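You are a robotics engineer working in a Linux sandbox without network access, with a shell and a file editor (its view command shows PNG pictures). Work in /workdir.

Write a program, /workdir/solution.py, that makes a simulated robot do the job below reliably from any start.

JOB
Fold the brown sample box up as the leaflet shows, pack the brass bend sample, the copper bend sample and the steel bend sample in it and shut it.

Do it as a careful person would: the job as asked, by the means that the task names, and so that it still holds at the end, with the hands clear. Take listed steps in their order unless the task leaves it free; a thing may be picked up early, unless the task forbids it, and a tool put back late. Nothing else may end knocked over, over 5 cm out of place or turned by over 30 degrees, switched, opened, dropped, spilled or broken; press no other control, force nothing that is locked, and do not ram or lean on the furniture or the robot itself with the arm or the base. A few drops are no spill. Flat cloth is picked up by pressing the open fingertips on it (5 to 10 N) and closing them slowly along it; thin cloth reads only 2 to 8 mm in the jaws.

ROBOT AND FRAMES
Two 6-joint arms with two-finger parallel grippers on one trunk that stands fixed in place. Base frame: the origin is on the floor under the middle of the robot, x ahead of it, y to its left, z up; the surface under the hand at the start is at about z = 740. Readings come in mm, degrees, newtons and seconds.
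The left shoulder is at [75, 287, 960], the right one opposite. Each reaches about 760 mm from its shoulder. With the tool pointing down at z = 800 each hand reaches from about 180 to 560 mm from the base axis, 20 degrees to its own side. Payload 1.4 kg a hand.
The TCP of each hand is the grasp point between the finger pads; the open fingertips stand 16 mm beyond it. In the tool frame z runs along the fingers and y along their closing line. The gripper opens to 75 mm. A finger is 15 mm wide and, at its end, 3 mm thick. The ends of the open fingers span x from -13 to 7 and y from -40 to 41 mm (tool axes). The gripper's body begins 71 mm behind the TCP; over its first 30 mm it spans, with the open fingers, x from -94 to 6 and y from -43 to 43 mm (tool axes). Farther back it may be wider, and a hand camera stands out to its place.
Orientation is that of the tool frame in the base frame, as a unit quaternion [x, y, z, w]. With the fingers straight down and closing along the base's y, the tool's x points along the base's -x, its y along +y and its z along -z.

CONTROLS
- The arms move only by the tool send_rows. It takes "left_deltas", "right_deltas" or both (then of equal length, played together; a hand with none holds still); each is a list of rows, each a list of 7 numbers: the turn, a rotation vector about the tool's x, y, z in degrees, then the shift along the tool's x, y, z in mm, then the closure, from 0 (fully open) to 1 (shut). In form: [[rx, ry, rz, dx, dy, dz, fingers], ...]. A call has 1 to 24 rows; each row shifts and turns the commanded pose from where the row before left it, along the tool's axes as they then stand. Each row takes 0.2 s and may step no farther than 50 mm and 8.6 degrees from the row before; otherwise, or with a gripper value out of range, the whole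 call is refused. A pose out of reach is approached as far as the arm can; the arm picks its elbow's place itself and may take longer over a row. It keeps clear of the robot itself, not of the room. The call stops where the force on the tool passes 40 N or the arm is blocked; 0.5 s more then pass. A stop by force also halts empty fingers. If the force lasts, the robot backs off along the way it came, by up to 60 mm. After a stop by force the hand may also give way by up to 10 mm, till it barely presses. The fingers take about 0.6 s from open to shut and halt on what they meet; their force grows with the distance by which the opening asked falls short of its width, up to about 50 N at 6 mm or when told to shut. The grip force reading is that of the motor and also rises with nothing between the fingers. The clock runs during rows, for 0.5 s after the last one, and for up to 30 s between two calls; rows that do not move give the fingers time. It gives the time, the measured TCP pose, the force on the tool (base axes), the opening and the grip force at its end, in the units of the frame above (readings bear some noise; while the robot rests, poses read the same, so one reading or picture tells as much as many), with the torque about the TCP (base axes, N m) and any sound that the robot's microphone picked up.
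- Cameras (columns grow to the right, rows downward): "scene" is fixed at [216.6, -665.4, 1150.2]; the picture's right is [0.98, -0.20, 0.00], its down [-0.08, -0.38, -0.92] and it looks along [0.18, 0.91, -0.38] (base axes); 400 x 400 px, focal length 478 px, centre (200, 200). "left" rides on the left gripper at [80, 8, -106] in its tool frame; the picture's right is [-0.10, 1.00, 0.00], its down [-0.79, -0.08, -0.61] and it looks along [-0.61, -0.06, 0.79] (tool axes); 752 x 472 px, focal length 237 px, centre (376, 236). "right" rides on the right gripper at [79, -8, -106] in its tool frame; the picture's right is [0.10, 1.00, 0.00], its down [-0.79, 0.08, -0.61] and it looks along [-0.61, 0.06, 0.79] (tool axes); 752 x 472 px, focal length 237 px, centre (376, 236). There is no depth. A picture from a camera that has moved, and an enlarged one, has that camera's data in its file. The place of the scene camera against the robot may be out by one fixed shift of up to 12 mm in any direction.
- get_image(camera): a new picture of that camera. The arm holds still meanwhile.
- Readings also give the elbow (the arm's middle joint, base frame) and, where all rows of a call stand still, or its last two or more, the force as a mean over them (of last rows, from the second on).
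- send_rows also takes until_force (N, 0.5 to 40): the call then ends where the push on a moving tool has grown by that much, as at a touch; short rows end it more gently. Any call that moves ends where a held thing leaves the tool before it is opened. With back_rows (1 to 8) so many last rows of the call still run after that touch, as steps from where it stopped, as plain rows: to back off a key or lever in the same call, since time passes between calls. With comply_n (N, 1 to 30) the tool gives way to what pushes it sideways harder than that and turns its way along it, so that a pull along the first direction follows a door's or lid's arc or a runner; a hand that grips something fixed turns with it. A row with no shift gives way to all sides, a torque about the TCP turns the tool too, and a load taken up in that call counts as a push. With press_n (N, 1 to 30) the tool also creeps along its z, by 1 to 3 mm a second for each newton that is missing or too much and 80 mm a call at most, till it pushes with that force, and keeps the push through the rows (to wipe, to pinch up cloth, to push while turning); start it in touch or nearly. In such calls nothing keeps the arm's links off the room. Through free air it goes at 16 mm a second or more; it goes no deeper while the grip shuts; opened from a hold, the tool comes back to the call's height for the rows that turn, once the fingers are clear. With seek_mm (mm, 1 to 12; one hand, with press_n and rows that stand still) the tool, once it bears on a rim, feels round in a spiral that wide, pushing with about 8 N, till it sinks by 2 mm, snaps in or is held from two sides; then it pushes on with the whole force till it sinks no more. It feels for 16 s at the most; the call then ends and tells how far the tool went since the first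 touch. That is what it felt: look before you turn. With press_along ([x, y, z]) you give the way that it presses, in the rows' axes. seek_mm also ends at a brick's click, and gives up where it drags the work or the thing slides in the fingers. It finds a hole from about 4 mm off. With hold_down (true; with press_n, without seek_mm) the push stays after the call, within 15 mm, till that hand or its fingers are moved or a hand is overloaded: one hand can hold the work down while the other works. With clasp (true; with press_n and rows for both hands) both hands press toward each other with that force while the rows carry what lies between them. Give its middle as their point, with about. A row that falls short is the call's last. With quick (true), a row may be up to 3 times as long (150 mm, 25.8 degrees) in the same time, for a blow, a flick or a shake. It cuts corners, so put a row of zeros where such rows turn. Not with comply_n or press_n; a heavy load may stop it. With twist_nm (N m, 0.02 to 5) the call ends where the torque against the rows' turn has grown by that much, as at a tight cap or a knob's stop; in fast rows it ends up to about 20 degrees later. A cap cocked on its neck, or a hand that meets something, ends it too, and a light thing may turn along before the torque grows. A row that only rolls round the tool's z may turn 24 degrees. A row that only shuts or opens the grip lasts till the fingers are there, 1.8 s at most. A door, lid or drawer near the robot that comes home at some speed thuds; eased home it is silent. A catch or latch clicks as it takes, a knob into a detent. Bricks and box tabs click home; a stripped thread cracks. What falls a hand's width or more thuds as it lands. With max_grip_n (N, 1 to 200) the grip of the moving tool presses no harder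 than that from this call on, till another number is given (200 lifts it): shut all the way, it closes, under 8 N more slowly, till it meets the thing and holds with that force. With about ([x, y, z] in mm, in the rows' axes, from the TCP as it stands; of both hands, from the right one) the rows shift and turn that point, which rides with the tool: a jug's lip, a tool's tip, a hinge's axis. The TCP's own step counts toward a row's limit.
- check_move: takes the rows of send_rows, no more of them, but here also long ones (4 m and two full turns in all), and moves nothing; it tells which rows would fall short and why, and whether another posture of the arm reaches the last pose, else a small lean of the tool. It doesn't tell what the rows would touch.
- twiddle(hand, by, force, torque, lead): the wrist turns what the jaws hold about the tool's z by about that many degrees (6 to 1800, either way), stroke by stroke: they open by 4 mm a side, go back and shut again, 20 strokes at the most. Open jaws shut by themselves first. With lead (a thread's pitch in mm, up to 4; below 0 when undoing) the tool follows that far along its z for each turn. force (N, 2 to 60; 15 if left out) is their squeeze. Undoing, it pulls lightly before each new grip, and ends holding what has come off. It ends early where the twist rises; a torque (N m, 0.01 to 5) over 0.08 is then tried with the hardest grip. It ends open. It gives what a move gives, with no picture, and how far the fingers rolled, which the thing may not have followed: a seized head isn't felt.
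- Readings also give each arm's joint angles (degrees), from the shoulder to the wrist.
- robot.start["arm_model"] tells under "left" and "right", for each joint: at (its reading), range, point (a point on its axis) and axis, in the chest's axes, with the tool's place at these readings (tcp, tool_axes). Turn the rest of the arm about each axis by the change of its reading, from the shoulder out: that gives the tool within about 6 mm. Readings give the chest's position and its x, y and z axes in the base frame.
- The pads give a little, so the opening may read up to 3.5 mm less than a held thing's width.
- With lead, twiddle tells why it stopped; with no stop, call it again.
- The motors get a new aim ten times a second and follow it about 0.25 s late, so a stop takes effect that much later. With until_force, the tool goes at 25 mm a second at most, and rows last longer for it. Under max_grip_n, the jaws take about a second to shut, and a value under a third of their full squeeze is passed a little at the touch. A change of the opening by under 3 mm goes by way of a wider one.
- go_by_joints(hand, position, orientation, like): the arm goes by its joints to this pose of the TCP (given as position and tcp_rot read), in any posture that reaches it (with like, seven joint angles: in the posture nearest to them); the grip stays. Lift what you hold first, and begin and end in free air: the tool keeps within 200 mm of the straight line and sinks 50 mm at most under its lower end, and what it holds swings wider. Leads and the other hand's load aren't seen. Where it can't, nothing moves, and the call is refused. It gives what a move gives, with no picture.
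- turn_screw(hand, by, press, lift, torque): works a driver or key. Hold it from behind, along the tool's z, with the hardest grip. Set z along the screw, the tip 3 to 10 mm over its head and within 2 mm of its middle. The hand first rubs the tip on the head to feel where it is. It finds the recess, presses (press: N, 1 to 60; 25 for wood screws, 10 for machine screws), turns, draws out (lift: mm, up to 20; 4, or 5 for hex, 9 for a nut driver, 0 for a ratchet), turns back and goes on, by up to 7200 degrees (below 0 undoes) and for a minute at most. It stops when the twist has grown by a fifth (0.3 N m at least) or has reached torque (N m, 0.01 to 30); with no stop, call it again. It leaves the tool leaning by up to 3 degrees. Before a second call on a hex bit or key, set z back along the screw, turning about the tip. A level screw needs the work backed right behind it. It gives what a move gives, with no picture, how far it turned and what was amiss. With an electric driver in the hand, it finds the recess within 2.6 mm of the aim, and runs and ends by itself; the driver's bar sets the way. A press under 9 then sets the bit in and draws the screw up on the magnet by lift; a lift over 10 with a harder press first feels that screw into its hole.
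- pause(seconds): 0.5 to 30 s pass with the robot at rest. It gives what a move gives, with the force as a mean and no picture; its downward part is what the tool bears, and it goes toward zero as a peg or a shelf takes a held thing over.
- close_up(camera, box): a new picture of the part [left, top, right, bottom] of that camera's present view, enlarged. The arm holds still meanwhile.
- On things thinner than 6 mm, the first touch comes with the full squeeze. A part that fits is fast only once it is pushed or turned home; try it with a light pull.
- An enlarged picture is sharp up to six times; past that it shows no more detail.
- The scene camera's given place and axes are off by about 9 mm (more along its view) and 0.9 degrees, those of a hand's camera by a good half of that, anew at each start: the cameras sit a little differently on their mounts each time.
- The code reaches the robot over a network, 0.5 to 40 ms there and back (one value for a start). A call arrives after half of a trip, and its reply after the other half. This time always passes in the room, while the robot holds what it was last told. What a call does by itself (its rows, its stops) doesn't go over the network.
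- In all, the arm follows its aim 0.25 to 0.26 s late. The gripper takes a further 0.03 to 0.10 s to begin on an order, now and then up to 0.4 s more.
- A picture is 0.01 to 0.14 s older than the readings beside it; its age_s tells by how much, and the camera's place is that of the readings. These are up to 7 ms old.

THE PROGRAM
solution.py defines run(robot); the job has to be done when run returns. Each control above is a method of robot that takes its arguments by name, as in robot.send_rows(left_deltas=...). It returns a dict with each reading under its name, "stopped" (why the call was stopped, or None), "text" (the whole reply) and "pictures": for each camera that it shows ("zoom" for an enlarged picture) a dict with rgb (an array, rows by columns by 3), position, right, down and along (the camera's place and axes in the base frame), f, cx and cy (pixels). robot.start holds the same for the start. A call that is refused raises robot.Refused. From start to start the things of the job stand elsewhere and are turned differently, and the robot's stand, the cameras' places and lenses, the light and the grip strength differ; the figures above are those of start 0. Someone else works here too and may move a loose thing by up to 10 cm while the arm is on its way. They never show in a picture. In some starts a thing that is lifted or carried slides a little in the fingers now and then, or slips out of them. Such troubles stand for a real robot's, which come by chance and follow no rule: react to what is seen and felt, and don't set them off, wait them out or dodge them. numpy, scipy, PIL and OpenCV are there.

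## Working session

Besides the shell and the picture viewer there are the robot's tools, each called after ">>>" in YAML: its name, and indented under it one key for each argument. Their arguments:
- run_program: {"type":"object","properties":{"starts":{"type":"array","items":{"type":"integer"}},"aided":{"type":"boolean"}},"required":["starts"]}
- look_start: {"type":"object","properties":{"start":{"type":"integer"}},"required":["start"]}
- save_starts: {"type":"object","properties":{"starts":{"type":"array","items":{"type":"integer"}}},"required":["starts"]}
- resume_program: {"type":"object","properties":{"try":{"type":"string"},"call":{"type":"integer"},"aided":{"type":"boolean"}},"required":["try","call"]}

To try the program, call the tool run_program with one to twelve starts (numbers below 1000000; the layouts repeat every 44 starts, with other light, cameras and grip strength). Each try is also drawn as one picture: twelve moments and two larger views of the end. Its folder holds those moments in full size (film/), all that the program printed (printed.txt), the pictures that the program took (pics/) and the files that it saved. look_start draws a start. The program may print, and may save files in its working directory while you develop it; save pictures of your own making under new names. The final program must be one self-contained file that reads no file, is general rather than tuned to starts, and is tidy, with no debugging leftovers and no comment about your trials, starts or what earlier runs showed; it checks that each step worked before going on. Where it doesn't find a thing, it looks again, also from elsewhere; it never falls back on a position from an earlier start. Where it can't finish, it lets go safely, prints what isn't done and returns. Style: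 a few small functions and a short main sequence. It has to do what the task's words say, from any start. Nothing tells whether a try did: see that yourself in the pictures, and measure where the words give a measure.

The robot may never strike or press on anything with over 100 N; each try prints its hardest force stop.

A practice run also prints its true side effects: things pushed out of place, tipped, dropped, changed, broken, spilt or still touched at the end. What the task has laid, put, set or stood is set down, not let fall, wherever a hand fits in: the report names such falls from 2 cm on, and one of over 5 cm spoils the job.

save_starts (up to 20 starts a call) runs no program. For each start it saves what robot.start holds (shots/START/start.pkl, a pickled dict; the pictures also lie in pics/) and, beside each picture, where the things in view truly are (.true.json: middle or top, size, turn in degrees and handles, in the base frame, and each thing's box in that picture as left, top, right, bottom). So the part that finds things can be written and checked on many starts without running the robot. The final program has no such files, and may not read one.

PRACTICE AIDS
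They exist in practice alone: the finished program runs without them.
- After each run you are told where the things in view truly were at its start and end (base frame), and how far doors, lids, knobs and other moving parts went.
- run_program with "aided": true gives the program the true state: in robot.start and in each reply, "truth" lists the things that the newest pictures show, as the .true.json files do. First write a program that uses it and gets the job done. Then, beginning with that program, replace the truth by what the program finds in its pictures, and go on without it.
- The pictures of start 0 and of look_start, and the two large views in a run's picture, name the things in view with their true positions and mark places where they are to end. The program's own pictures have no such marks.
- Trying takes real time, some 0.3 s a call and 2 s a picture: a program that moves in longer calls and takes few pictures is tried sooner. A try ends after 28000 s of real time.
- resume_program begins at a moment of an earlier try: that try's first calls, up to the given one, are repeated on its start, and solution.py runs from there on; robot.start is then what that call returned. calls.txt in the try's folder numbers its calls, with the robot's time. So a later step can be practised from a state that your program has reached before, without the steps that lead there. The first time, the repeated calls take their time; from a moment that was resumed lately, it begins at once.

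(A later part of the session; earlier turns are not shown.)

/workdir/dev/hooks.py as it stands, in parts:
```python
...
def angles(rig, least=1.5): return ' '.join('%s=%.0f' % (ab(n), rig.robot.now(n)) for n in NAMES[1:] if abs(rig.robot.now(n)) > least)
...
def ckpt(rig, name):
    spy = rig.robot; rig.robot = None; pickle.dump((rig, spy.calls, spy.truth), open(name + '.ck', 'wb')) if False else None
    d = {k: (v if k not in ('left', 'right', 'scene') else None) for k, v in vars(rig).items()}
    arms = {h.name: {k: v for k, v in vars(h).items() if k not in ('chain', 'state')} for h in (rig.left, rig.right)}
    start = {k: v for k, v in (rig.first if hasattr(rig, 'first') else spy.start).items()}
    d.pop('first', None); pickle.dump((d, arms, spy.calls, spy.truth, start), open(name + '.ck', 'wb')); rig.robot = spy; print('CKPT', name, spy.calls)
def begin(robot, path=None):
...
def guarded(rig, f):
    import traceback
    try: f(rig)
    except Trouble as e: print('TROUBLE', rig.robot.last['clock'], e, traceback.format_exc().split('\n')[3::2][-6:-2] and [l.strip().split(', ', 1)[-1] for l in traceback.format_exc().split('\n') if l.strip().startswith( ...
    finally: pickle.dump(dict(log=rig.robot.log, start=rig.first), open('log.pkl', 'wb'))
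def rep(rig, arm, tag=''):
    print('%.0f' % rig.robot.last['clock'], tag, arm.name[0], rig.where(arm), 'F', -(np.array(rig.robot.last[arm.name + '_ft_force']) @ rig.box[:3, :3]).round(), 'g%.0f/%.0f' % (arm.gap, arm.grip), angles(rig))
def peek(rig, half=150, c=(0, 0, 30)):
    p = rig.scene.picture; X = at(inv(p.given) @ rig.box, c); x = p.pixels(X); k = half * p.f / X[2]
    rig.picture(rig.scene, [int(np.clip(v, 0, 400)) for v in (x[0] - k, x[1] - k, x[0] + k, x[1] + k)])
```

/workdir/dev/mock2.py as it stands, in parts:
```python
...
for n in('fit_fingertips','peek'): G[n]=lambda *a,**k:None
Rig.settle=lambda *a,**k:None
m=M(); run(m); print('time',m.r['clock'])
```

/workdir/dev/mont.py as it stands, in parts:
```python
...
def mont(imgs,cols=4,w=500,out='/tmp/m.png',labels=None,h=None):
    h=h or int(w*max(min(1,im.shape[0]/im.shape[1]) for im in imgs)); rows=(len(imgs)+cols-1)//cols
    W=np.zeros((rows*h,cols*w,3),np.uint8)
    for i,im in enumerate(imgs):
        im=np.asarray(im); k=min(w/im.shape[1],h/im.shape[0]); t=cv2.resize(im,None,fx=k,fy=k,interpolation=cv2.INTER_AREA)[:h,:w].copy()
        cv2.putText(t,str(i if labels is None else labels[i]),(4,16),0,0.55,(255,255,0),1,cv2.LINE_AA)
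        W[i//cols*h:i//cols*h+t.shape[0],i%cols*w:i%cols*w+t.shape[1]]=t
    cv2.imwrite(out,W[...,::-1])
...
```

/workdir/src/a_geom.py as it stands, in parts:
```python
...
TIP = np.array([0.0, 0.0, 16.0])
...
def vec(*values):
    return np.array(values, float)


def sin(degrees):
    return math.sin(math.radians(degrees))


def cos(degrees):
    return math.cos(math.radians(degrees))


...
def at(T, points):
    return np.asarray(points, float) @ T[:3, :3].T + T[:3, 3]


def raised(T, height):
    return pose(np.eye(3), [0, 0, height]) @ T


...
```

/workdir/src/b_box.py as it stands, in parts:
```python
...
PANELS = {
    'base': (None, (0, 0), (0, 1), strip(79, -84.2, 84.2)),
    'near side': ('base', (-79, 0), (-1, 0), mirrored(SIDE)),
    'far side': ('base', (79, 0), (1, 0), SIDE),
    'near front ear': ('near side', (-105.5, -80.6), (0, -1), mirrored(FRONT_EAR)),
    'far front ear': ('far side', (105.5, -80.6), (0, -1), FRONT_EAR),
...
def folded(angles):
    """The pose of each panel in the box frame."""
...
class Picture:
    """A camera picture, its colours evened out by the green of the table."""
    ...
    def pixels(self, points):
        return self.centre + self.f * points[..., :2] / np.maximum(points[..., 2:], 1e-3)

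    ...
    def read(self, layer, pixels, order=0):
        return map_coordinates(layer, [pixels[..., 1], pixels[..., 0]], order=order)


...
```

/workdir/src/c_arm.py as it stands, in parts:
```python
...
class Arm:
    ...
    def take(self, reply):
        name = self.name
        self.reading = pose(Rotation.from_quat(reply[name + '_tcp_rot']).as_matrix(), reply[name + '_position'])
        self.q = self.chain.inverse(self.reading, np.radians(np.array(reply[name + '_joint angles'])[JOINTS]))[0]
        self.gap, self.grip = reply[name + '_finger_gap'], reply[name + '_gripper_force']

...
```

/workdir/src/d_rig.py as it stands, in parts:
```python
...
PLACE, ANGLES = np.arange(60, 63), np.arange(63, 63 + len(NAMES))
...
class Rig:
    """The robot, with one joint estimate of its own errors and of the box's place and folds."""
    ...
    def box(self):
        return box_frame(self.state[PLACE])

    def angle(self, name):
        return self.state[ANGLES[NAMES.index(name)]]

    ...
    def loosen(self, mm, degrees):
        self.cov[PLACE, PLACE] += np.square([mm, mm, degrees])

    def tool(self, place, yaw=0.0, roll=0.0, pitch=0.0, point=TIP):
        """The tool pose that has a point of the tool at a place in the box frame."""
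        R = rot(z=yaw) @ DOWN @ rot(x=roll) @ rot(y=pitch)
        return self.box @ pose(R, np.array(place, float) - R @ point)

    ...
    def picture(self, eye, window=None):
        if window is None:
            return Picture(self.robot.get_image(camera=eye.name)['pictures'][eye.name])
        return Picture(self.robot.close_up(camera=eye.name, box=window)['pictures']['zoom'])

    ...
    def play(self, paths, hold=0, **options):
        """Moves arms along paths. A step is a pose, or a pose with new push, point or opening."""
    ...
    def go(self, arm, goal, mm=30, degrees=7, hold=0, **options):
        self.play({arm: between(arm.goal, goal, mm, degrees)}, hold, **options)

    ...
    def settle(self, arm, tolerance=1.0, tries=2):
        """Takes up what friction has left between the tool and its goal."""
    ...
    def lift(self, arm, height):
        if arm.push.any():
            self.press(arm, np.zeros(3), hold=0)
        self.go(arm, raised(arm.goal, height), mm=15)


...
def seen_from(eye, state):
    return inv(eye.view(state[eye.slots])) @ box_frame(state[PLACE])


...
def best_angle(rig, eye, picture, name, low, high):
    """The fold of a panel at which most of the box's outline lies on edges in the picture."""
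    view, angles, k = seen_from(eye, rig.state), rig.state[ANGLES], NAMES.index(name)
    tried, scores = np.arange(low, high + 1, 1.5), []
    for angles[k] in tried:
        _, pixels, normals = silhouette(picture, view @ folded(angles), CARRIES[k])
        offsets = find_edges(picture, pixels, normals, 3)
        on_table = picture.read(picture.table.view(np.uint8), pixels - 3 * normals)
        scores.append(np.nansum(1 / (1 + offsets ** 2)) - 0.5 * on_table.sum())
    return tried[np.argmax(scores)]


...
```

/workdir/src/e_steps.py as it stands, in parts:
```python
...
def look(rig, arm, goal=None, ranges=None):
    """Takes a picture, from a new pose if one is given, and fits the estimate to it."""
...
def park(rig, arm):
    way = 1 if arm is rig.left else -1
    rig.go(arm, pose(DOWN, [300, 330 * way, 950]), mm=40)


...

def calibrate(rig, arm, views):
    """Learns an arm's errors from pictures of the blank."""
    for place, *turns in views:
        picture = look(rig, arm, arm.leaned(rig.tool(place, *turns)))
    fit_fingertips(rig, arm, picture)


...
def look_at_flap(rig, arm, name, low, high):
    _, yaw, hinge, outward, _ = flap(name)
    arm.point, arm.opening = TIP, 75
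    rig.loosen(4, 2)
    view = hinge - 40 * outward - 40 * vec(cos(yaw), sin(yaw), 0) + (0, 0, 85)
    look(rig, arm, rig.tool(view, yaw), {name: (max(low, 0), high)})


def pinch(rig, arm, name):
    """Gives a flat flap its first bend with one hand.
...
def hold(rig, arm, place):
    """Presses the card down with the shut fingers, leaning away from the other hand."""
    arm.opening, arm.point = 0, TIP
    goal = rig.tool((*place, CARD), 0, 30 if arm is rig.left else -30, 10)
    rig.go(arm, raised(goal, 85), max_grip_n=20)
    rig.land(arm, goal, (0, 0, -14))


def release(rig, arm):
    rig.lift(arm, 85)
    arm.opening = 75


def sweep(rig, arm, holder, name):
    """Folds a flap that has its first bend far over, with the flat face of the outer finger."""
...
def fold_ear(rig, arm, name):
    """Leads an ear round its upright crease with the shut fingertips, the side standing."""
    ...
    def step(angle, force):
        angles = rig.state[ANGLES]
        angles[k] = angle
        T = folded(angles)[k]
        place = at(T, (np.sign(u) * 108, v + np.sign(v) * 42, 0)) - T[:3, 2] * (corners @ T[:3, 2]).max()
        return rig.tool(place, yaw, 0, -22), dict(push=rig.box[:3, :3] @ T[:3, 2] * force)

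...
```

View /workdir/start0/pics/000_scene.png

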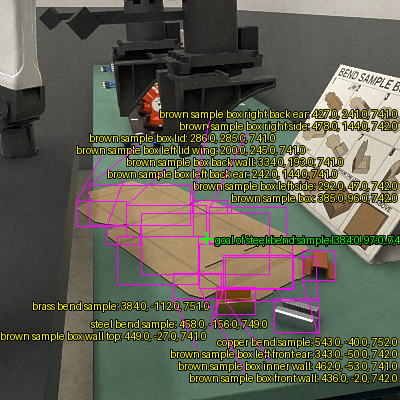

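```bash
cd /workdir && python3 - <<'E'
s=open('src/e_steps.py').read()
s=s.replace('''def calibrate(rig, arm, views):
    """Learns an arm's errors from pictures of the blank."""
    for place, *turns in views:
''','''# place of the fingertips, yaw, roll and pitch
VIEWS = {'left': [((-20, 0, 130), 0, 0, 10), ((-20, 60, 70), -90, 15, 0), ((20, 40, 70), -90, -20, -10),
                  ((0, 230, 70), -80, 0, 0), ((0, 200, 70), 0, -15, 10)],
         'right': [((0, -60, 120), 10, 0, 0), ((-20, -60, 60), 70, -15, 0), ((20, -40, 60), 0, -35, 5),
                   ((20, -110, 60), 0, 15, -10), ((-30, -60, 70), -40, -10, 0)]}


def calibrate(rig, arm):
    """Learns an arm's errors from pictures of the blank."""
    for place, *turns in VIEWS[arm.name]:
''')
s=s.replace("30 if arm is rig.left else -30, 10)","30 if arm is rig.left else -30, -5)")
open('src/e_steps.py','w').write(s)
E
cat > dev/x4.py <<'E'
def job(rig):
    L, R = rig.left, rig.right
    park(rig, L); calibrate(rig, R); park(rig, R); ckpt(rig, 'cal')
    look(rig, L, rig.tool((-40, 40, 95), -90)); rig.go(L, rig.tool((-92, 60, 95), -90, -5, -15))
    hold(rig, R, (0, -45)); rep(rig, R, 'held')
    for name in ('near side', 'far side'):
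        sweep(rig, L, R, name); rep(rig, L, 'end'); peek(rig)
        look_at_flap(rig, L, name, 0, 100); print('seen', rig.angle(name), rig.state[PLACE])
    ckpt(rig, 'sides')
def run(robot): guarded(begin(robot, '043_start13/started'), job)
E
sh dev/mk2 x4 13; tail -3 runs/043_start13/calls.txt
```

```text
CKPT cal 300
31 held r [-148.6 -110.8 -185.5] F [ 1. -0.  1.] g0/5 NS=13 FS=15 NW=18 FW=16 T=14
37 touch l [ -85.  -314.1  117.1] F [-0.  0.  0.] g75/5 NS=13 FS=15 NW=18 FW=16 T=14
42 over l [ -53.8 -297.4  120.7] F [-0.  0.  0.] g75/5 NS=13 FS=15 NW=18 FW=16 T=14
46 end l [-138.9 -309.   182.6] F [-0.  0.  0.] g75/5 NS=13 FS=15 NW=18 FW=16 T=14
seen 60.0 [379.6 116.1  -7. ]
53 touch l [  -3.5 -260.3   82.8] F [-0.  0.  0.] g75/5 NS=13 FS=15 NW=18 FW=16 T=14
58 over l [ -40.1 -278.9  110.2] F [-0.  0.  0.] g75/5 NS=13 FS=15 NW=18 FW=16 T=14
62 end l [  43.9 -245.9  162.4] F [-0.  0.  0.] g75/5 NS=13 FS=15 NW=18 FW=16 T=14
seen 60.0 [379.6 116.1  -7. ]
CKPT sides 344
time 63.50000000000001
284 207.7 s check_move
285 209.3 s send_rows
286 209.3 s get_image
```

>>> resume_program:
  try: "043_start13"
  call: 286
  aided: true

```text
start 13: the program ran to its end; ended at 282 s after 76 calls; force stops 0; side effects: sample box is still touched; picture: runs/044_start13/film.png
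truly, at the start (base frame, mm): brown sample box middle [410.0, 108.0, 742.0], turned -9.0 degrees; brass bend sample middle [328.0, -221.0, 749.0], turned 119.0 degrees; brown sample box inside top [411.0, 110.0, 743.0], turned -9.0 degrees; copper bend sample middle [410.0, -242.0, 749.0], turned 131.0 degrees; steel bend sample middle [470.0, -155.0, 749.0], turned -16.0 degrees; brown sample box left front ear middle [289.0, 16.0, 742.0], turned to 0.0 degrees (shut 90.0, open 0.0); brown sample box left side middle [307.0, 125.0, 742.0], turned to -0.0 degrees (shut 90.0, open 0.0); brown sample box front wall middle [393.0, 0.0, 742.0], turned to 0.0 degrees (shut 90.0, open 0.0); brown sample box wall top middle [388.0, -29.0, 742.0], turned to 0.0 degrees (shut 90.0, open 0.0); brown sample box inner wall middle [383.0, -57.0, 742.0], turned to 0.0 degrees (shut 90.0, open 0.0); brown sample box left back ear middle [325.0, 233.0, 742.0], turned to -0.0 degrees (shut 90.0, open 0.0); brown sample box back wall middle [428.0, 216.0, 742.0], turned to -0.1 degrees (shut 90.0, open 0.0); brown sample box right front ear middle [496.0, -17.0, 742.0], turned to 0.0 degrees (shut 90.0, open 0.0); brown sample box right side middle [514.0, 91.0, 742.0], turned to -0.0 degrees (shut 90.0, open 0.0); brown sample box left lid wing middle [353.0, 338.0, 741.0], turned to 0.0 degrees (shut 90.0, open 0.0); brown sample box right back ear middle [531.0, 199.0, 742.0], turned to -0.0 degrees (shut 90.0, open 0.0)
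truly, at the end (base frame, mm): brown sample box middle [378.0, 115.0, 741.0], turned -4.0 degrees; brass bend sample middle [328.0, -221.0, 749.0], turned 119.0 degrees; brown sample box inside top [378.0, 117.0, 743.0], turned -4.0 degrees; copper bend sample middle [410.0, -242.0, 749.0], turned 131.0 degrees; steel bend sample middle [470.0, -155.0, 749.0], turned -16.0 degrees; brown sample box front wall middle [369.0, 6.0, 742.0], turned to 0.2 degrees (shut 90.0, open 0.0); brown sample box wall top middle [367.0, -23.0, 742.0], turned to -0.0 degrees (shut 90.0, open 0.0); brown sample box right side middle [466.0, 109.0, 765.0], turned to 68.0 degrees (shut 90.0, open 0.0); brown sample box right front ear middle [458.0, -1.0, 765.0], turned to -0.3 degrees (shut 90.0, open 0.0); brown sample box left side middle [290.0, 122.0, 766.0], turned to 70.5 degrees (shut 90.0, open 0.0); brown sample box left front ear middle [282.0, 12.0, 765.0], turned to -0.8 degrees (shut 90.0, open 0.0); brown sample box right back ear middle [474.0, 218.0, 765.0], turned to -0.3 degrees (shut 90.0, open 0.0); brown sample box inner wall middle [365.0, -51.0, 742.0], turned to -0.0 degrees (shut 90.0, open 0.0); brown sample box back wall middle [386.0, 225.0, 741.0], turned to 0.0 degrees (shut 90.0, open 0.0); brown sample box left back ear middle [298.0, 231.0, 765.0], turned to -0.8 degrees (shut 90.0, open 0.0); brown sample box right lid wing middle [487.0, 326.0, 747.0], turned to 16.4 degrees (shut 90.0, open 0.0)
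truly, parts that move: brown sample box left front ear turns from 90 (shut) to 0 (open) degrees: 0 at the start, -4.9 to 0.1 on the way, -0.8 at the end; brown sample box left side turns from 90 (shut) to 0 (open) degrees: -0 at the start, -0 to 137.5 on the way, 70.5 at the end; brown sample box front wall turns from 90 (shut) to 0 (open) degrees: 0 at the start, 0 to 0.3 on the way, 0.2 at the end; brown sample box wall top turns from 90 (shut) to 0 (open) degrees: 0 at the start, 0 to 0 on the way, -0 at the end; brown sample box inner wall turns from 90 (shut) to 0 (open) degrees: 0 at the start, 0 to 0 on the way, -0 at the end; brown sample box left back ear turns from 90 (shut) to 0 (open) degrees: -0 at the start, -4.9 to 0.1 on the way, -0.8 at the end; brown sample box back wall turns from 90 (shut) to 0 (open) degrees: -0.1 at the start, -0.3 to 0.3 on the way, 0 at the end; brown sample box right front ear turns from 90 (shut) to 0 (open) degrees: 0 at the start, -0.3 to 0.1 on the way, -0.3 at the end
CKPT cal 305
244 held r [ -0.6 -47.2  -0.6] F [ -2.  -1. -10.] g0/10 NS=13 FS=15 NW=18 FW=16 T=14
252 touch l [-122.5   27.6    1.7] F [ 9. -2. -2.] g75/0 NS=13 FS=15 NW=18 FW=16 T=14
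258 over l [-40.4  25.   29.7] F [  6.  -1. -10.] g75/0 NS=137 FS=15 NFE=-4 NBE=-4 NW=18 FW=16 T=14
262 end l [-104.9   23.3   73. ] F [1. 0. 1.] g75/0 NS=71 FS=15 NW=18 FW=16 T=14
seen 71.2929848647037 [384.9 114.3 -10.7]
271 touch l [120.7  24.7   2.1] F [-9.  0. -0.] g75/0 NS=71 FS=15 NW=18 FW=16 T=14
277 over l [37.5 28.2 24.2] F [-5. -1. -5.] g75/0 NS=70 FS=134 NW=18 FW=16 T=14
280 end l [111.7  24.1  72.6] F [0. 0. 2.] g75/0 NS=70 FS=68 NW=18 FW=16 T=14
  look left (12, 97) [ 8.  4. -0.] [375.5 113.1 -12.1]
seen 69.4418767897267 [367.8 114.2  -4.5]
CKPT sides 362
```

```bash
cd /workdir && cat > dev/pm.py <<'E'
# usage: pm.py RUN [indices] [cols] [overlay]  -> /tmp/m.png
import sys,glob,pickle
for f in sorted(glob.glob('/workdir/src/[a-d]_*.py')): exec(open(f).read())
sys.path.insert(0,'/workdir/dev'); from mont import mont
def load(tag):
    d=sorted(glob.glob('/workdir/runs/'+('' if tag=='-' else tag)+'*'))[-1]
    D=pickle.load(open(d+'/log.pkl','rb')); return D['start'],D['log']
def pic(e):
    p=dict(e['pic']); p['rgb']=cv2.imdecode(p['rgb'],1); return p
def restore(start,e):
    class Rb: pass
    Rb.start=start; rig=Rig(Rb); rig.state[:]=e['state']
    if 'cov' in e: rig.cov=e['cov'].astype(float)
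    for h in(rig.left,rig.right): h.take(e['r'])
    return rig
def overlay(rig,eye,P,im,k=2):
    im=cv2.resize(im,None,fx=k,fy=k,interpolation=cv2.INTER_CUBIC)
    poses=seen_from(eye,rig.state)@folded(rig.state[ANGLES])
    for T,pn in zip(poses,PANELS.values()):
        X=at(T,np.c_[np.array(pn[3],float),np.full(len(pn[3]),1.5)])
        if (X[:,2]>10).all(): cv2.polylines(im,[np.round((P.pixels(X)+.5)*k*8).astype(np.int32)],True,(255,0,255),1,cv2.LINE_AA,3)
    return im
if __name__=='__main__':
    start,L=load(sys.argv[1]); I=[i for i,e in enumerate(L) if 'pic' in e]; a=sys.argv[2:]
    N=list(range(len(I)))
    if a and a[0]: N=[N[i] for i in eval('np.r_['+a[0]+']') if -len(N)<=i<len(N)]
    cols=int(a[1]) if len(a)>1 else 3; ims=[]
    for n in N:
        e=L[I[n]]; p=pic(e); im=p['rgb']
        if len(a)>2 and e['opt']['camera']!='scene':
            nx=dict(e); nx['state']=L[min(I[n]+1,len(L)-1)]['state']; rig=restore(start,nx); im=overlay(rig,getattr(rig,e['opt']['camera']),Picture(p),im)
        ims.append(im)
    mont(ims,cols=cols,w=1500//cols,labels=['%d %s %.0f'%(n,L[I[n]]['opt']['camera'],L[I[n]]['r']['clock']) for n in N])
E
python3 dev/pm.py 044 "6:10" 2
```

```text
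(no output)
```

View /tmp/m.png

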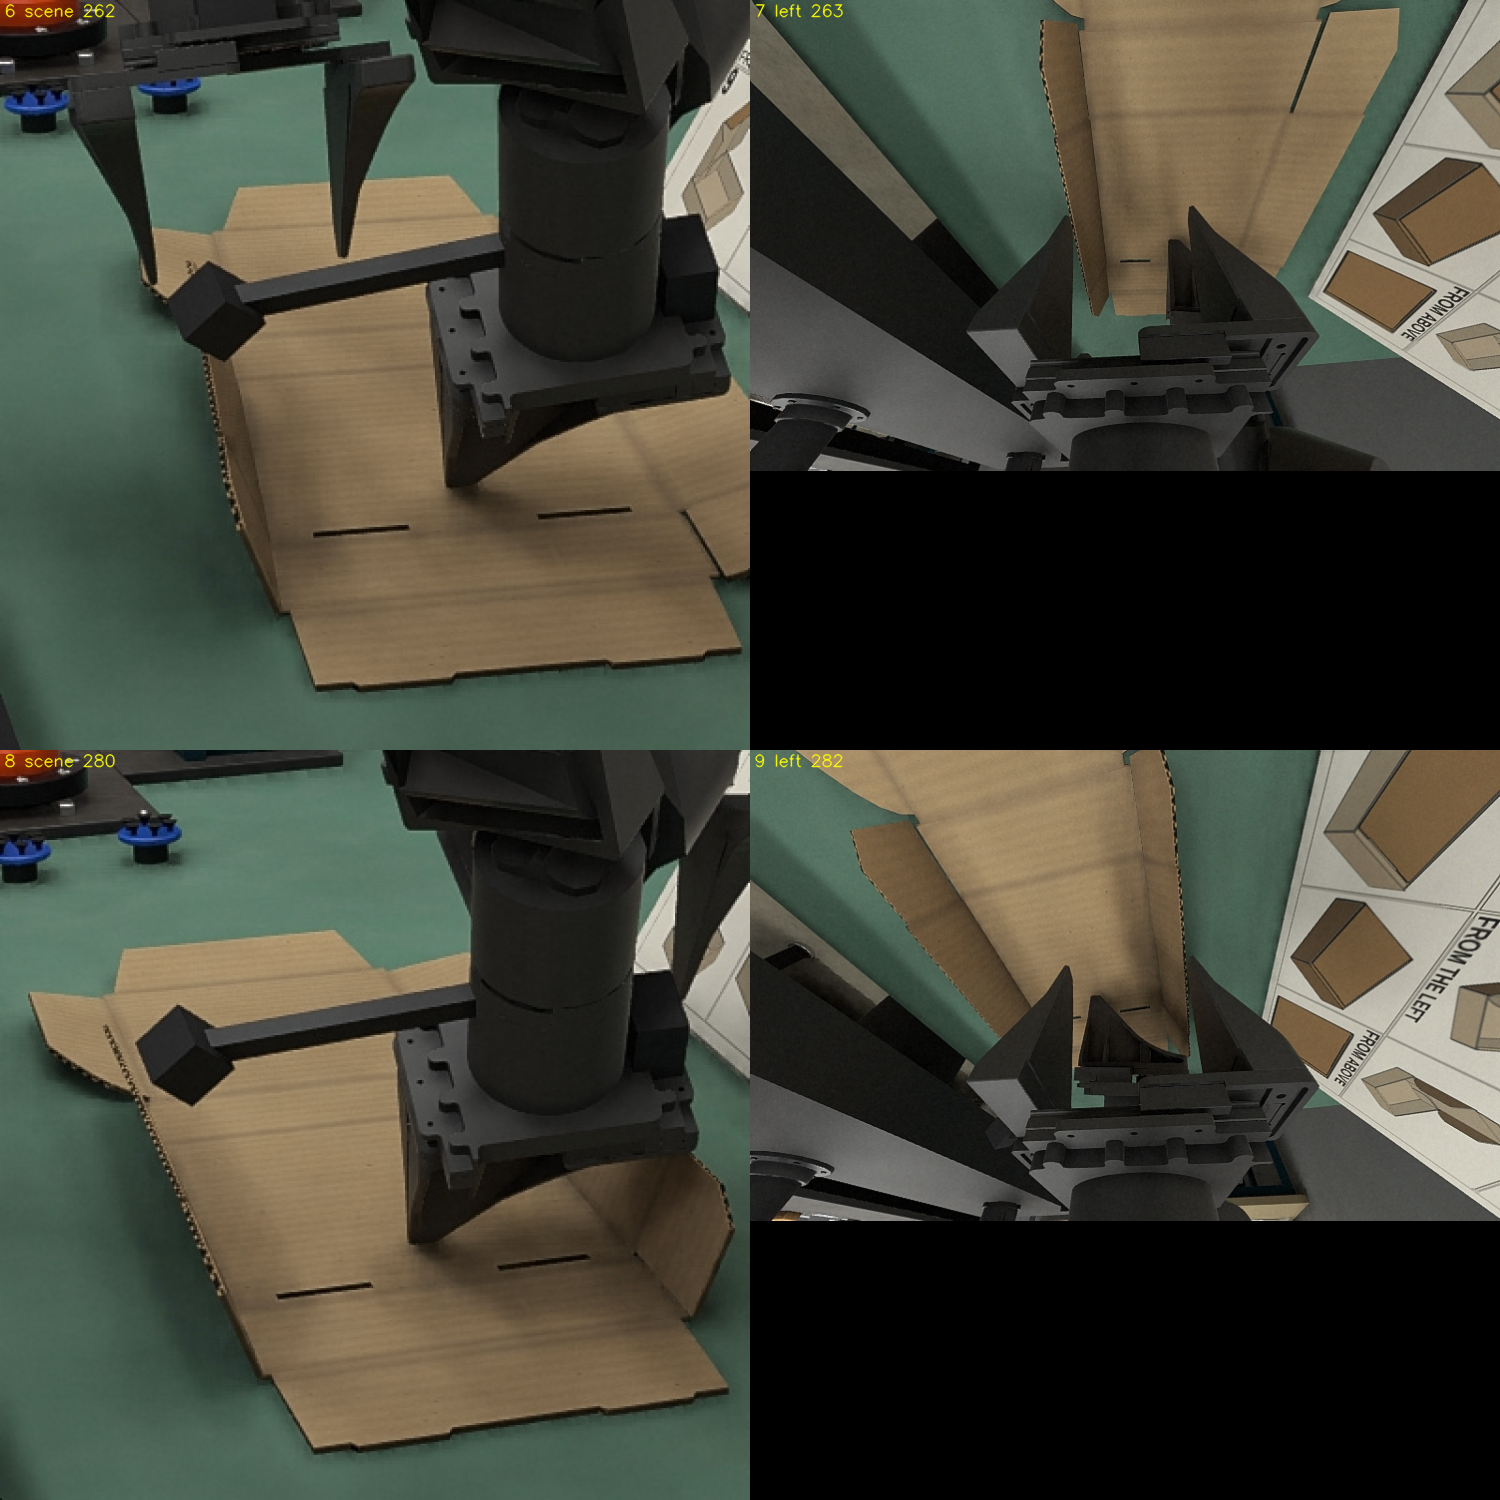

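```bash
cd /workdir && cat > dev/x5.py <<'E'
def job(rig):
    L, R = rig.left, rig.right
    release(rig, R); park(rig, R)
    rig.loosen(3, 2); look(rig, L, rig.tool((0, -20, 110), -90))
    hold(rig, L, (0, 15)); rep(rig, L, 'held')
    rig.loosen(3, 2); look(rig, R, rig.tool((0, -110, 90), 70)); print(rig.state[PLACE], rig.state[ANGLES])
    for name in ('near front ear', 'far front ear'):
        fold_ear(rig, R, name); rep(rig, R, 'end'); peek(rig)
        rig.loosen(3, 2); R.opening = 75
        look(rig, R, rig.tool((0, -110, 90), 70), {name: (40, 110)}); print('seen', rig.angle(name), rig.state[PLACE])
    ckpt(rig, 'ears')
def run(robot): guarded(begin(robot, '044_start13/sides'), job)
E
sh dev/mk2 x5 13
```

```text
15 held l [-118.4 -127.3   77.5] F [-0.  0.  0.] g0/5 NS=70 FS=68 NW=18 FW=16 T=14
[367.8 114.2  -4.5] [ 0.  71.2 69.4  0.1  0.1  0.   0.1  0.1  0.1  0.1  0.   0.1 18.3 16.3 14.5]
27 ear r [-120.7 -211.5  305.5] F [ 1. -0.  1.] g0/5 NS=70 FS=68 NW=18 FW=16 T=14
30 end r [  10.  -155.   561.4] F [ 1. -0.  1.] g0/5 NS=70 FS=68 NW=18 FW=16 T=14
seen 82.0 [367.8 114.2  -4.5]
40 ear r [ 106.9 -139.8  350.4] F [ 1. -0.  1.] g0/5 NS=70 FS=68 NW=18 FW=16 T=14
43 end r [ 108.  -212.1  461. ] F [ 1. -0.  1.] g0/5 NS=70 FS=68 NW=18 FW=16 T=14
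seen 82.0 [367.8 114.2  -4.5]
CKPT ears 404
time 45.300000000000004
```

>>> resume_program:
  try: "044_start13"
  call: 362
  aided: true

```text
start 13: the program ran to its end; ended at 282 s after 1 calls; force stops 0; side effects: sample box is still touched; picture: runs/045_start13/film.png
truly, at the start (base frame, mm): brown sample box middle [410.0, 108.0, 742.0], turned -9.0 degrees; brass bend sample middle [328.0, -221.0, 749.0], turned 119.0 degrees; brown sample box inside top [411.0, 110.0, 743.0], turned -9.0 degrees; copper bend sample middle [410.0, -242.0, 749.0], turned 131.0 degrees; steel bend sample middle [470.0, -155.0, 749.0], turned -16.0 degrees; brown sample box left front ear middle [289.0, 16.0, 742.0], turned to 0.0 degrees (shut 90.0, open 0.0); brown sample box left side middle [307.0, 125.0, 742.0], turned to -0.0 degrees (shut 90.0, open 0.0); brown sample box front wall middle [393.0, 0.0, 742.0], turned to 0.0 degrees (shut 90.0, open 0.0); brown sample box wall top middle [388.0, -29.0, 742.0], turned to 0.0 degrees (shut 90.0, open 0.0); brown sample box inner wall middle [383.0, -57.0, 742.0], turned to 0.0 degrees (shut 90.0, open 0.0); brown sample box left back ear middle [325.0, 233.0, 742.0], turned to -0.0 degrees (shut 90.0, open 0.0); brown sample box back wall middle [428.0, 216.0, 742.0], turned to -0.1 degrees (shut 90.0, open 0.0); brown sample box right front ear middle [496.0, -17.0, 742.0], turned to 0.0 degrees (shut 90.0, open 0.0); brown sample box right side middle [514.0, 91.0, 742.0], turned to -0.0 degrees (shut 90.0, open 0.0); brown sample box left lid wing middle [353.0, 338.0, 741.0], turned to 0.0 degrees (shut 90.0, open 0.0); brown sample box right back ear middle [531.0, 199.0, 742.0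], turned to -0.0 degrees (shut 90.0, open 0.0)
truly, at the end (base frame, mm): brown sample box middle [378.0, 115.0, 741.0], turned -4.0 degrees; brass bend sample middle [328.0, -221.0, 749.0], turned 119.0 degrees; brown sample box inside top [378.0, 117.0, 743.0], turned -4.0 degrees; copper bend sample middle [410.0, -242.0, 749.0], turned 131.0 degrees; steel bend sample middle [470.0, -155.0, 749.0], turned -16.0 degrees; brown sample box front wall middle [369.0, 6.0, 742.0], turned to 0.2 degrees (shut 90.0, open 0.0); brown sample box wall top middle [367.0, -23.0, 742.0], turned to -0.0 degrees (shut 90.0, open 0.0); brown sample box right side middle [466.0, 109.0, 765.0], turned to 68.0 degrees (shut 90.0, open 0.0); brown sample box right front ear middle [458.0, -1.0, 765.0], turned to -0.3 degrees (shut 90.0, open 0.0); brown sample box left side middle [290.0, 122.0, 766.0], turned to 70.5 degrees (shut 90.0, open 0.0); brown sample box left front ear middle [282.0, 12.0, 765.0], turned to -0.8 degrees (shut 90.0, open 0.0); brown sample box right back ear middle [474.0, 218.0, 765.0], turned to -0.3 degrees (shut 90.0, open 0.0); brown sample box inner wall middle [365.0, -51.0, 742.0], turned to -0.0 degrees (shut 90.0, open 0.0); brown sample box back wall middle [386.0, 225.0, 741.0], turned to 0.0 degrees (shut 90.0, open 0.0); brown sample box left back ear middle [298.0, 231.0, 765.0], turned to -0.8 degrees (shut 90.0, open 0.0); brown sample box right lid wing middle [487.0, 326.0, 747.0], turned to 16.4 degrees (shut 90.0, open 0.0)
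truly, parts that move: brown sample box left front ear turns from 90 (shut) to 0 (open) degrees: 0 at the start, -4.9 to 0 on the way, -0.8 at the end; brown sample box left side turns from 90 (shut) to 0 (open) degrees: -0 at the start, -0 to 137.5 on the way, 70.5 at the end; brown sample box front wall turns from 90 (shut) to 0 (open) degrees: 0 at the start, 0 to 0.2 on the way, 0.2 at the end; brown sample box wall top turns from 90 (shut) to 0 (open) degrees: 0 at the start, 0 to 0 on the way, -0 at the end; brown sample box inner wall turns from 90 (shut) to 0 (open) degrees: 0 at the start, 0 to 0 on the way, -0 at the end; brown sample box left back ear turns from 90 (shut) to 0 (open) degrees: -0 at the start, -4.9 to -0 on the way, -0.8 at the end; brown sample box back wall turns from 90 (shut) to 0 (open) degrees: -0.1 at the start, -0.1 to 0 on the way, 0 at the end; brown sample box right front ear turns from 90 (shut) to 0 (open) degrees: 0 at the start, -0.3 to 0.1 on the way, -0.3 at the end
TROUBLE 282.2 right hand would fall short: row 2, 3, 4 (row 2: the arm would meet the other arm; short by 13.0 mm and 2.0 degrees; no clear posture reaches the last pose from here; it does with the tool turned by [ ['line 889, in job', 'line 756, in release', 'line 516, in lift']
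```

```bash
cd /workdir && sed -i 's/    release(rig, R); park(rig, R)/    park(rig, L); release(rig, R); park(rig, R)/' dev/x5.py && sh dev/mk2 x5
```

```text
(no output)
```

>>> resume_program:
  try: "044_start13"
  call: 362
  aided: true

```text
start 13: the program ran to its end; ended at 338 s after 54 calls; force stops 0; side effects: sample box is still touched; picture: runs/046_start13/film.png
truly, at the start (base frame, mm): brown sample box middle [410.0, 108.0, 742.0], turned -9.0 degrees; brass bend sample middle [328.0, -221.0, 749.0], turned 119.0 degrees; brown sample box inside top [411.0, 110.0, 743.0], turned -9.0 degrees; copper bend sample middle [410.0, -242.0, 749.0], turned 131.0 degrees; steel bend sample middle [470.0, -155.0, 749.0], turned -16.0 degrees; brown sample box left front ear middle [289.0, 16.0, 742.0], turned to 0.0 degrees (shut 90.0, open 0.0); brown sample box left side middle [307.0, 125.0, 742.0], turned to -0.0 degrees (shut 90.0, open 0.0); brown sample box front wall middle [393.0, 0.0, 742.0], turned to 0.0 degrees (shut 90.0, open 0.0); brown sample box wall top middle [388.0, -29.0, 742.0], turned to 0.0 degrees (shut 90.0, open 0.0); brown sample box inner wall middle [383.0, -57.0, 742.0], turned to 0.0 degrees (shut 90.0, open 0.0); brown sample box left back ear middle [325.0, 233.0, 742.0], turned to -0.0 degrees (shut 90.0, open 0.0); brown sample box back wall middle [428.0, 216.0, 742.0], turned to -0.1 degrees (shut 90.0, open 0.0); brown sample box right front ear middle [496.0, -17.0, 742.0], turned to 0.0 degrees (shut 90.0, open 0.0); brown sample box right side middle [514.0, 91.0, 742.0], turned to -0.0 degrees (shut 90.0, open 0.0); brown sample box left lid wing middle [353.0, 338.0, 741.0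], turned to 0.0 degrees (shut 90.0, open 0.0); brown sample box right back ear middle [531.0, 199.0, 742.0], turned to -0.0 degrees (shut 90.0, open 0.0)
truly, at the end (base frame, mm): brown sample box middle [377.0, 116.0, 741.0], turned -4.0 degrees; brass bend sample middle [328.0, -221.0, 749.0], turned 119.0 degrees; brown sample box inside top [378.0, 118.0, 743.0], turned -4.0 degrees; copper bend sample middle [410.0, -242.0, 749.0], turned 131.0 degrees; steel bend sample middle [470.0, -155.0, 749.0], turned -16.0 degrees; brown sample box back wall middle [385.0, 226.0, 741.0], turned to 0.1 degrees (shut 90.0, open 0.0); brown sample box left side middle [286.0, 123.0, 764.0], turned to 61.1 degrees (shut 90.0, open 0.0); brown sample box right side middle [472.0, 109.0, 762.0], turned to 52.5 degrees (shut 90.0, open 0.0); brown sample box left front ear middle [305.0, 35.0, 778.0], turned to 80.0 degrees (shut 90.0, open 0.0); brown sample box right front ear middle [443.0, 21.0, 779.0], turned to 71.8 degrees (shut 90.0, open 0.0); brown sample box front wall middle [369.0, 7.0, 742.0], turned to 0.1 degrees (shut 90.0, open 0.0); brown sample box wall top middle [367.0, -22.0, 742.0], turned to -0.0 degrees (shut 90.0, open 0.0); brown sample box inner wall middle [365.0, -51.0, 742.0], turned to -0.0 degrees (shut 90.0, open 0.0); brown sample box left back ear middle [294.0, 232.0, 764.0], turned to -0.7 degrees (shut 90.0, open 0.0); brown sample box right back ear middle [480.0, 218.0, 762.0], turned to -0.3 degrees (shut 90.0, open 0.0); brown sample box lid middle [393.0, 330.0, 742.0], turned to -0.0 degrees (shut 90.0, open 0.0)
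truly, parts that move: brown sample box left front ear turns from 90 (shut) to 0 (open) degrees: 0 at the start, -0.8 to 155.9 on the way, 80 at the end; brown sample box left side turns from 90 (shut) to 0 (open) degrees: -0 at the start, -0 to 70.5 on the way, 61.1 at the end; brown sample box front wall turns from 90 (shut) to 0 (open) degrees: 0 at the start, 0 to 0.2 on the way, 0.1 at the end; brown sample box wall top turns from 90 (shut) to 0 (open) degrees: 0 at the start, 0 to 0 on the way, -0 at the end; brown sample box inner wall turns from 90 (shut) to 0 (open) degrees: 0 at the start, 0 to 0 on the way, -0 at the end; brown sample box left back ear turns from 90 (shut) to 0 (open) degrees: -0 at the start, -0.8 to -0 on the way, -0.7 at the end; brown sample box back wall turns from 90 (shut) to 0 (open) degrees: -0.1 at the start, -0.1 to 0.1 on the way, 0.1 at the end; brown sample box right front ear turns from 90 (shut) to 0 (open) degrees: 0 at the start, -0.3 to 158.8 on the way, 71.8 at the end
306 held l [-0.4 16.6  1.8] F [-1.  2. -8.] g0/10 NS=70 FS=68 NW=18 FW=16 T=14
[367.7 113.8  -4.3] [ 0.  71.  69.7  0.   0.1  0.   0.1  0.1  0.1  0.1  0.   0.1 18.3 16.3 14.5]
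318 ear r [-74.2 -42.4  35.4] F [ 0.  3. -1.] g0/14 NS=61 FS=68 NFE=156 NW=18 FW=16 T=14
322 end r [ -67.6 -120.2   84.6] F [ 1. -0.  1.] g0/14 NS=61 FS=68 NFE=80 NW=18 FW=16 T=14
seen 56.450232056807465 [370.  112.   -4.6]
333 ear r [ 78.6 -40.7  37.3] F [ 4.  4. -0.] g0/10 NS=61 FS=57 NFE=80 FFE=159 NW=18 FW=16 T=14
336 end r [  67.6 -120.5   84.1] F [ 0. -0.  2.] g0/10 NS=61 FS=52 NFE=80 FFE=72 NW=18 FW=16 T=14
seen 49.0 [363.9 111.7  -4.4]
CKPT ears 416
```

```bash
cd /workdir && python3 - <<'E'
s=open('src/e_steps.py').read()
s=s.replace("place = at(T, (np.sign(u) * 108,","place = at(T, (np.sign(u) * 93,")
s+='''

def roll_front(rig, arm):
    """Raises the front wall with a fingertip under its edge, leads the inner wall over the ears and squeezes it home."""
    def step(v, z, roll, gap, force=(0, 0)):
        point = vec(0, gap / 2, 16)
        return rig.tool((0, v, z), 0, roll, -10, point), dict(point=point, opening=gap, push=rig.box[:3, :3] @ vec(0, *force))

    def arc(centre, radius, angle, roll, gap, force):
        return step(centre[0] - radius * cos(angle) - 3 * sin(angle), centre[1] + radius * sin(angle) - 3 * min(cos(angle), 0) * 0,
                    roll, gap, (force * sin(angle), force * cos(angle)))

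    arm.opening, arm.point = 0, TIP
    goal = step(-206, 3.5, -50, 0)[0]
    rig.go(arm, raised(goal, 70), max_grip_n=20)
    rig.go(arm, raised(goal, 8), mm=15, hold=1)
    rig.go(arm, goal, mm=3, hold=1)
    rig.settle(arm)
    rep(rig, arm, 'front')
    rig.play({arm: [step(v, 3.5, -50, 0) for v in np.linspace(-206, -177, 7)[1:]]}, 1)
    rep(rig, arm, 'under')
    for part in np.split(np.linspace(0, 1, 17)[1:], 2):
        rig.play({arm: [arc((-84.2, 3.5), 92, 95 * t, -50 + 22 * t, 0, min(3, 12 * t)) for t in part]})
        rep(rig, arm, 'up')
    peek(rig); rig.picture(rig.left)
    for part in np.split(np.linspace(0, 1, 13)[1:], 3):
        rig.play({arm: [arc((-81, 55), 39, 95 + 85 * t, -28 + 8 * t, min(52, 120 * t), 5.5) for t in part]})
        rep(rig, arm, 'over')
    peek(rig); rig.picture(rig.left)
    for part in np.split(np.linspace(0, 1, 13)[1:], 3):
        rig.play({arm: [step(-42 - 5 * t, 55 - 40 * t, -20 + 20 * t, 52 - 12 * t, (0, -6 + 4 * t)) for t in part]})
        rep(rig, arm, 'down')
    peek(rig); rig.picture(rig.left)
    for gaps in ((34, 28, 22), (16, 10), (4, 0)):
        rig.play({arm: [step(-86.5 + max(gap, 10), 15, 0, gap) for gap in gaps]}, 2, max_grip_n=50)
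        rep(rig, arm, 'shut')
    peek(rig); rig.picture(rig.left)
    rig.play({arm: [step(-66, 15, 0, 30)]}, 2)
    rig.lift(arm, 70)
    rep(rig, arm, 'free')
    peek(rig); rig.picture(rig.left)
'''
open('src/e_steps.py','w').write(s)
s=open('src/d_rig.py').read()
s=s.replace("scores.append(np.nansum(1 / (1 + offsets ** 2)) - 0.5 * on_table.sum())","scores.append(np.nansum(1 / (1 + offsets ** 2)) - 0.5 * on_table.sum() - 0.04 * abs(angles[k] - (low + high) / 2))")
open('src/d_rig.py','w').write(s)
E
cat > dev/x6.py <<'E'
def job(rig):
    L, R = rig.left, rig.right
    look(rig, L, rig.tool((-30, -80, 95), 0, 15, -10))
    for _ in range(2):
        pinch(rig, L, 'inner wall'); print(angles(rig))
    ckpt(rig, 'front')
    for name, u in (('near side', 30), ('far side', -35)):
        park(rig, L); hold(rig, R, (u, -40)); rig.loosen(3, 2)
        look_at_flap(rig, L, name, 5, 25)
        sweep(rig, L, R, name); park(rig, L); release(rig, R); park(rig, R)
        rig.loosen(5, 4); look_at_flap(rig, L, name, 40, 100); print('seen', rig.angle(name), rig.state[PLACE], angles(rig))
    ckpt(rig, 'sides')
    hold(rig, L, (0, 15))
    rig.loosen(3, 2); look(rig, R, rig.tool((0, -110, 90), 70))
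    for name in ('near front ear', 'far front ear'):
        fold_ear(rig, R, name); rep(rig, R, 'end')
        rig.loosen(3, 2); R.opening = 75; side = PANELS[name][0]
        look(rig, R, rig.tool((0, -110, 90), 70), {side: (45, 90), name: (50, 110)}); print('seen', rig.angle(side), rig.angle(name), rig.state[PLACE])
    ckpt(rig, 'ears')
    roll_front(rig, R)
def run(robot): guarded(begin(robot, '044_start13/cal'), job)
E
sh dev/mk2 x6 13 40 | cut -c1-60
```

```text
10 inner wall -0 g63/5N:-0 g49/5N:-0 -> -0 (seen 18) [378 11
NS=13 FS=15 NW=18 FW=16 T=14
25 inner wall -0 g63/5N:-0 g49/5N:-0 -> -0 (seen 33) [378 11
NS=13 FS=15 NW=18 FW=16 T=14
CKPT front 351
53 touch l [-149.9 -117.5 -171. ] F [-0.  0.  0.] g75/5 NS=1
59 over l [-138.  -109.1 -170.3] F [-0.  0.  0.] g75/5 NS=13
seen 76.0 [378.4 118.3  -7.1] NS=13 FS=15 NW=18 FW=16 T=14
96 touch l [  20.1 -218.7  -20.2] F [-0.  0.  0.] g75/5 NS=1
101 over l [ -10.8 -236.2   -0.5] F [-0.  0.  0.] g75/5 NS=1
seen 76.0 [378.4 118.3  -7.1] NS=13 FS=15 NW=18 FW=16 T=14
CKPT sides 423
137 ear r [-117.4   99.5   56.9] F [ 1. -0.  1.] g0/5 NS=13 
140 end r [-158.4 -142.1 -183.6] F [ 1. -0.  1.] g0/5 NS=13 
seen 72.0 86.0 [378.4 118.3  -7.1]
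150 ear r [ 0.8 57.5 47.6] F [ 1. -0.  1.] g0/5 NS=13 FS=15 
154 end r [ 18.7  26.4 125.8] F [ 1. -0.  1.] g0/5 NS=13 FS=
seen 72.0 86.0 [378.4 118.3  -7.1]
CKPT ears 457
162 front r [ -89.5 -115.  -164.5] F [ 1. -0.  1.] g0/5 NS=1
164 under r [-104.6 -111.9 -170.8] F [ 1. -0.  1.] g0/5 NS=1
166 up r [-118.7 -117.8 -180.4] F [ 1. -0.  1.] g0/5 NS=13 F
168 up r [-140.1 -117.9 -191. ] F [ 1. -0.  1.] g0/5 NS=13 FTraceback (most recent call last):
  File "/workdir/dev/mock2.py", line 23, in <module>
    m=M(); run(m); print('time',m.r['clock'])
           ~~~^^^
  File "<string>", line 948, in run
  File "<string>", line 920, in guarded
  File "<string>", line 947, in job
  File "<string>", line 842, in roll_front
  File "<string>", line 441, in picture
  File "<string>", line 872, in call
AttributeError: 'M' object has no attribute 'get_image'
```

```bash
cd /workdir && sed -i "s/^Rig.settle=/Rig.picture=Rig.settle=/" dev/mock2.py && sh dev/mk2 x6 13 60 | tail -4 | cut -c1-150
```

```text
179 shut r [-58.2  35.   58.5] F [ 1. -0.  1.] g10/5 NS=13 FS=15 NW=18 FW=16 T=14
180 shut r [-66.3  25.6  44.2] F [ 1. -0.  1.] g0/5 NS=13 FS=15 NW=18 FW=16 T=14
183 free r [-54.3  49.5 126.4] F [ 1. -0.  1.] g30/5 NS=13 FS=15 NW=18 FW=16 T=14
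time 182.50000000000009
```

>>> resume_program:
  try: "044_start13"
  call: 305
  aided: true

```text
start 13: the program ran to its end; ended at 328 s after 108 calls; force stops 0; side effects: sample box is still touched; picture: runs/047_start13/film.png
truly, at the start (base frame, mm): brown sample box middle [410.0, 108.0, 742.0], turned -9.0 degrees; brass bend sample middle [328.0, -221.0, 749.0], turned 119.0 degrees; brown sample box inside top [411.0, 110.0, 743.0], turned -9.0 degrees; copper bend sample middle [410.0, -242.0, 749.0], turned 131.0 degrees; steel bend sample middle [470.0, -155.0, 749.0], turned -16.0 degrees; brown sample box left front ear middle [289.0, 16.0, 742.0], turned to 0.0 degrees (shut 90.0, open 0.0); brown sample box left side middle [307.0, 125.0, 742.0], turned to -0.0 degrees (shut 90.0, open 0.0); brown sample box front wall middle [393.0, 0.0, 742.0], turned to 0.0 degrees (shut 90.0, open 0.0); brown sample box wall top middle [388.0, -29.0, 742.0], turned to 0.0 degrees (shut 90.0, open 0.0); brown sample box inner wall middle [383.0, -57.0, 742.0], turned to 0.0 degrees (shut 90.0, open 0.0); brown sample box left back ear middle [325.0, 233.0, 742.0], turned to -0.0 degrees (shut 90.0, open 0.0); brown sample box back wall middle [428.0, 216.0, 742.0], turned to -0.1 degrees (shut 90.0, open 0.0); brown sample box right front ear middle [496.0, -17.0, 742.0], turned to 0.0 degrees (shut 90.0, open 0.0); brown sample box right side middle [514.0, 91.0, 742.0], turned to -0.0 degrees (shut 90.0, open 0.0); brown sample box left lid wing middle [353.0, 338.0, 741.0], turned to 0.0 degrees (shut 90.0, open 0.0); brown sample box right back ear middle [531.0, 199.0, 742.0], turned to -0.0 degrees (shut 90.0, open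 0.0)
truly, at the end (base frame, mm): brown sample box middle [395.0, 124.0, 741.0], turned -10.0 degrees; brass bend sample middle [328.0, -221.0, 749.0], turned 119.0 degrees; brown sample box inside top [395.0, 126.0, 743.0], turned -10.0 degrees; copper bend sample middle [410.0, -242.0, 749.0], turned 131.0 degrees; steel bend sample middle [470.0, -155.0, 749.0], turned -16.0 degrees; brown sample box left side middle [309.0, 139.0, 766.0], turned to 71.0 degrees (shut 90.0, open 0.0); brown sample box front wall middle [376.0, 16.0, 742.0], turned to 0.1 degrees (shut 90.0, open 0.0); brown sample box left front ear middle [290.0, 31.0, 765.0], turned to -0.8 degrees (shut 90.0, open 0.0); brown sample box wall top middle [371.0, -12.0, 742.0], turned to 2.7 degrees (shut 90.0, open 0.0); brown sample box inner wall middle [367.0, -40.0, 744.0], turned to 3.1 degrees (shut 90.0, open 0.0); brown sample box right side middle [497.0, 107.0, 748.0], turned to 14.8 degrees (shut 90.0, open 0.0); brown sample box right front ear middle [478.0, -2.0, 748.0], turned to 0.1 degrees (shut 90.0, open 0.0); brown sample box back wall middle [414.0, 232.0, 741.0], turned to 0.0 degrees (shut 90.0, open 0.0); brown sample box left back ear middle [327.0, 247.0, 765.0], turned to -0.8 degrees (shut 90.0, open 0.0); brown sample box left lid wing middle [340.0, 354.0, 748.0], turned to 18.2 degrees (shut 90.0, open 0.0); brown sample box right back ear middle [516.0, 214.0, 748.0], turned to 0.1 degrees (shut 90.0, open 0.0)
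truly, parts that move: brown sample box left front ear turns from 90 (shut) to 0 (open) degrees: 0 at the start, -5.7 to 0 on the way, -0.8 at the end; brown sample box left side turns from 90 (shut) to 0 (open) degrees: -0 at the start, -0 to 138 on the way, 71 at the end; brown sample box front wall turns from 90 (shut) to 0 (open) degrees: 0 at the start, -0.1 to 0.2 on the way, 0.1 at the end; brown sample box wall top turns from 90 (shut) to 0 (open) degrees: 0 at the start, 0 to 16.9 on the way, 2.7 at the end; brown sample box inner wall turns from 90 (shut) to 0 (open) degrees: 0 at the start, 0 to 18.1 on the way, 3.1 at the end; brown sample box left back ear turns from 90 (shut) to 0 (open) degrees: -0 at the start, -5.7 to -0 on the way, -0.8 at the end; brown sample box back wall turns from 90 (shut) to 0 (open) degrees: -0.1 at the start, -0.1 to -0 on the way, 0 at the end; brown sample box right front ear turns from 90 (shut) to 0 (open) degrees: 0 at the start, 0 to 0.1 on the way, 0.1 at the end
240 inner wall -0 g66/14N:-0 g53/0N:0 -> 0 (seen 2) [380 121  -7]
NS=13 FS=15 WT=2 NW=18 FW=16 T=14
257 inner wall 0 g70/8N:0 g60/4N:18 -> 3 (seen 6) [381 124  -7]
NS=13 FS=15 WT=3 IW=3 NW=18 FW=16 T=14
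CKPT front 354
290 touch l [-124.9   26.     1.8] F [10. -2. -3.] g75/2 NS=13 FS=15 WT=3 IW=3 NW=18 FW=16 T=14
296 over l [-43.7  24.7  28.7] F [ 8. -2. -9.] g75/2 NS=138 FS=15 NFE=-5 NBE=-5 WT=3 IW=3 NW=18 FW=16 T=14
seen 71.73119096528164 [385.8 122.6 -10.1] NS=71 FS=15 WT=3 IW=3 NW=18 FW=16 T=14
TROUBLE 327.6 left hand would fall short: row 15 (row 15: the arm would meet the other arm; short by 9.0 mm and 4.0 degrees; no clear posture reaches the last pose from here; it does with the tool turned by [-13.0, ['line 936, in job', 'line 712, in look_at_flap', 'line 640, in look']
```

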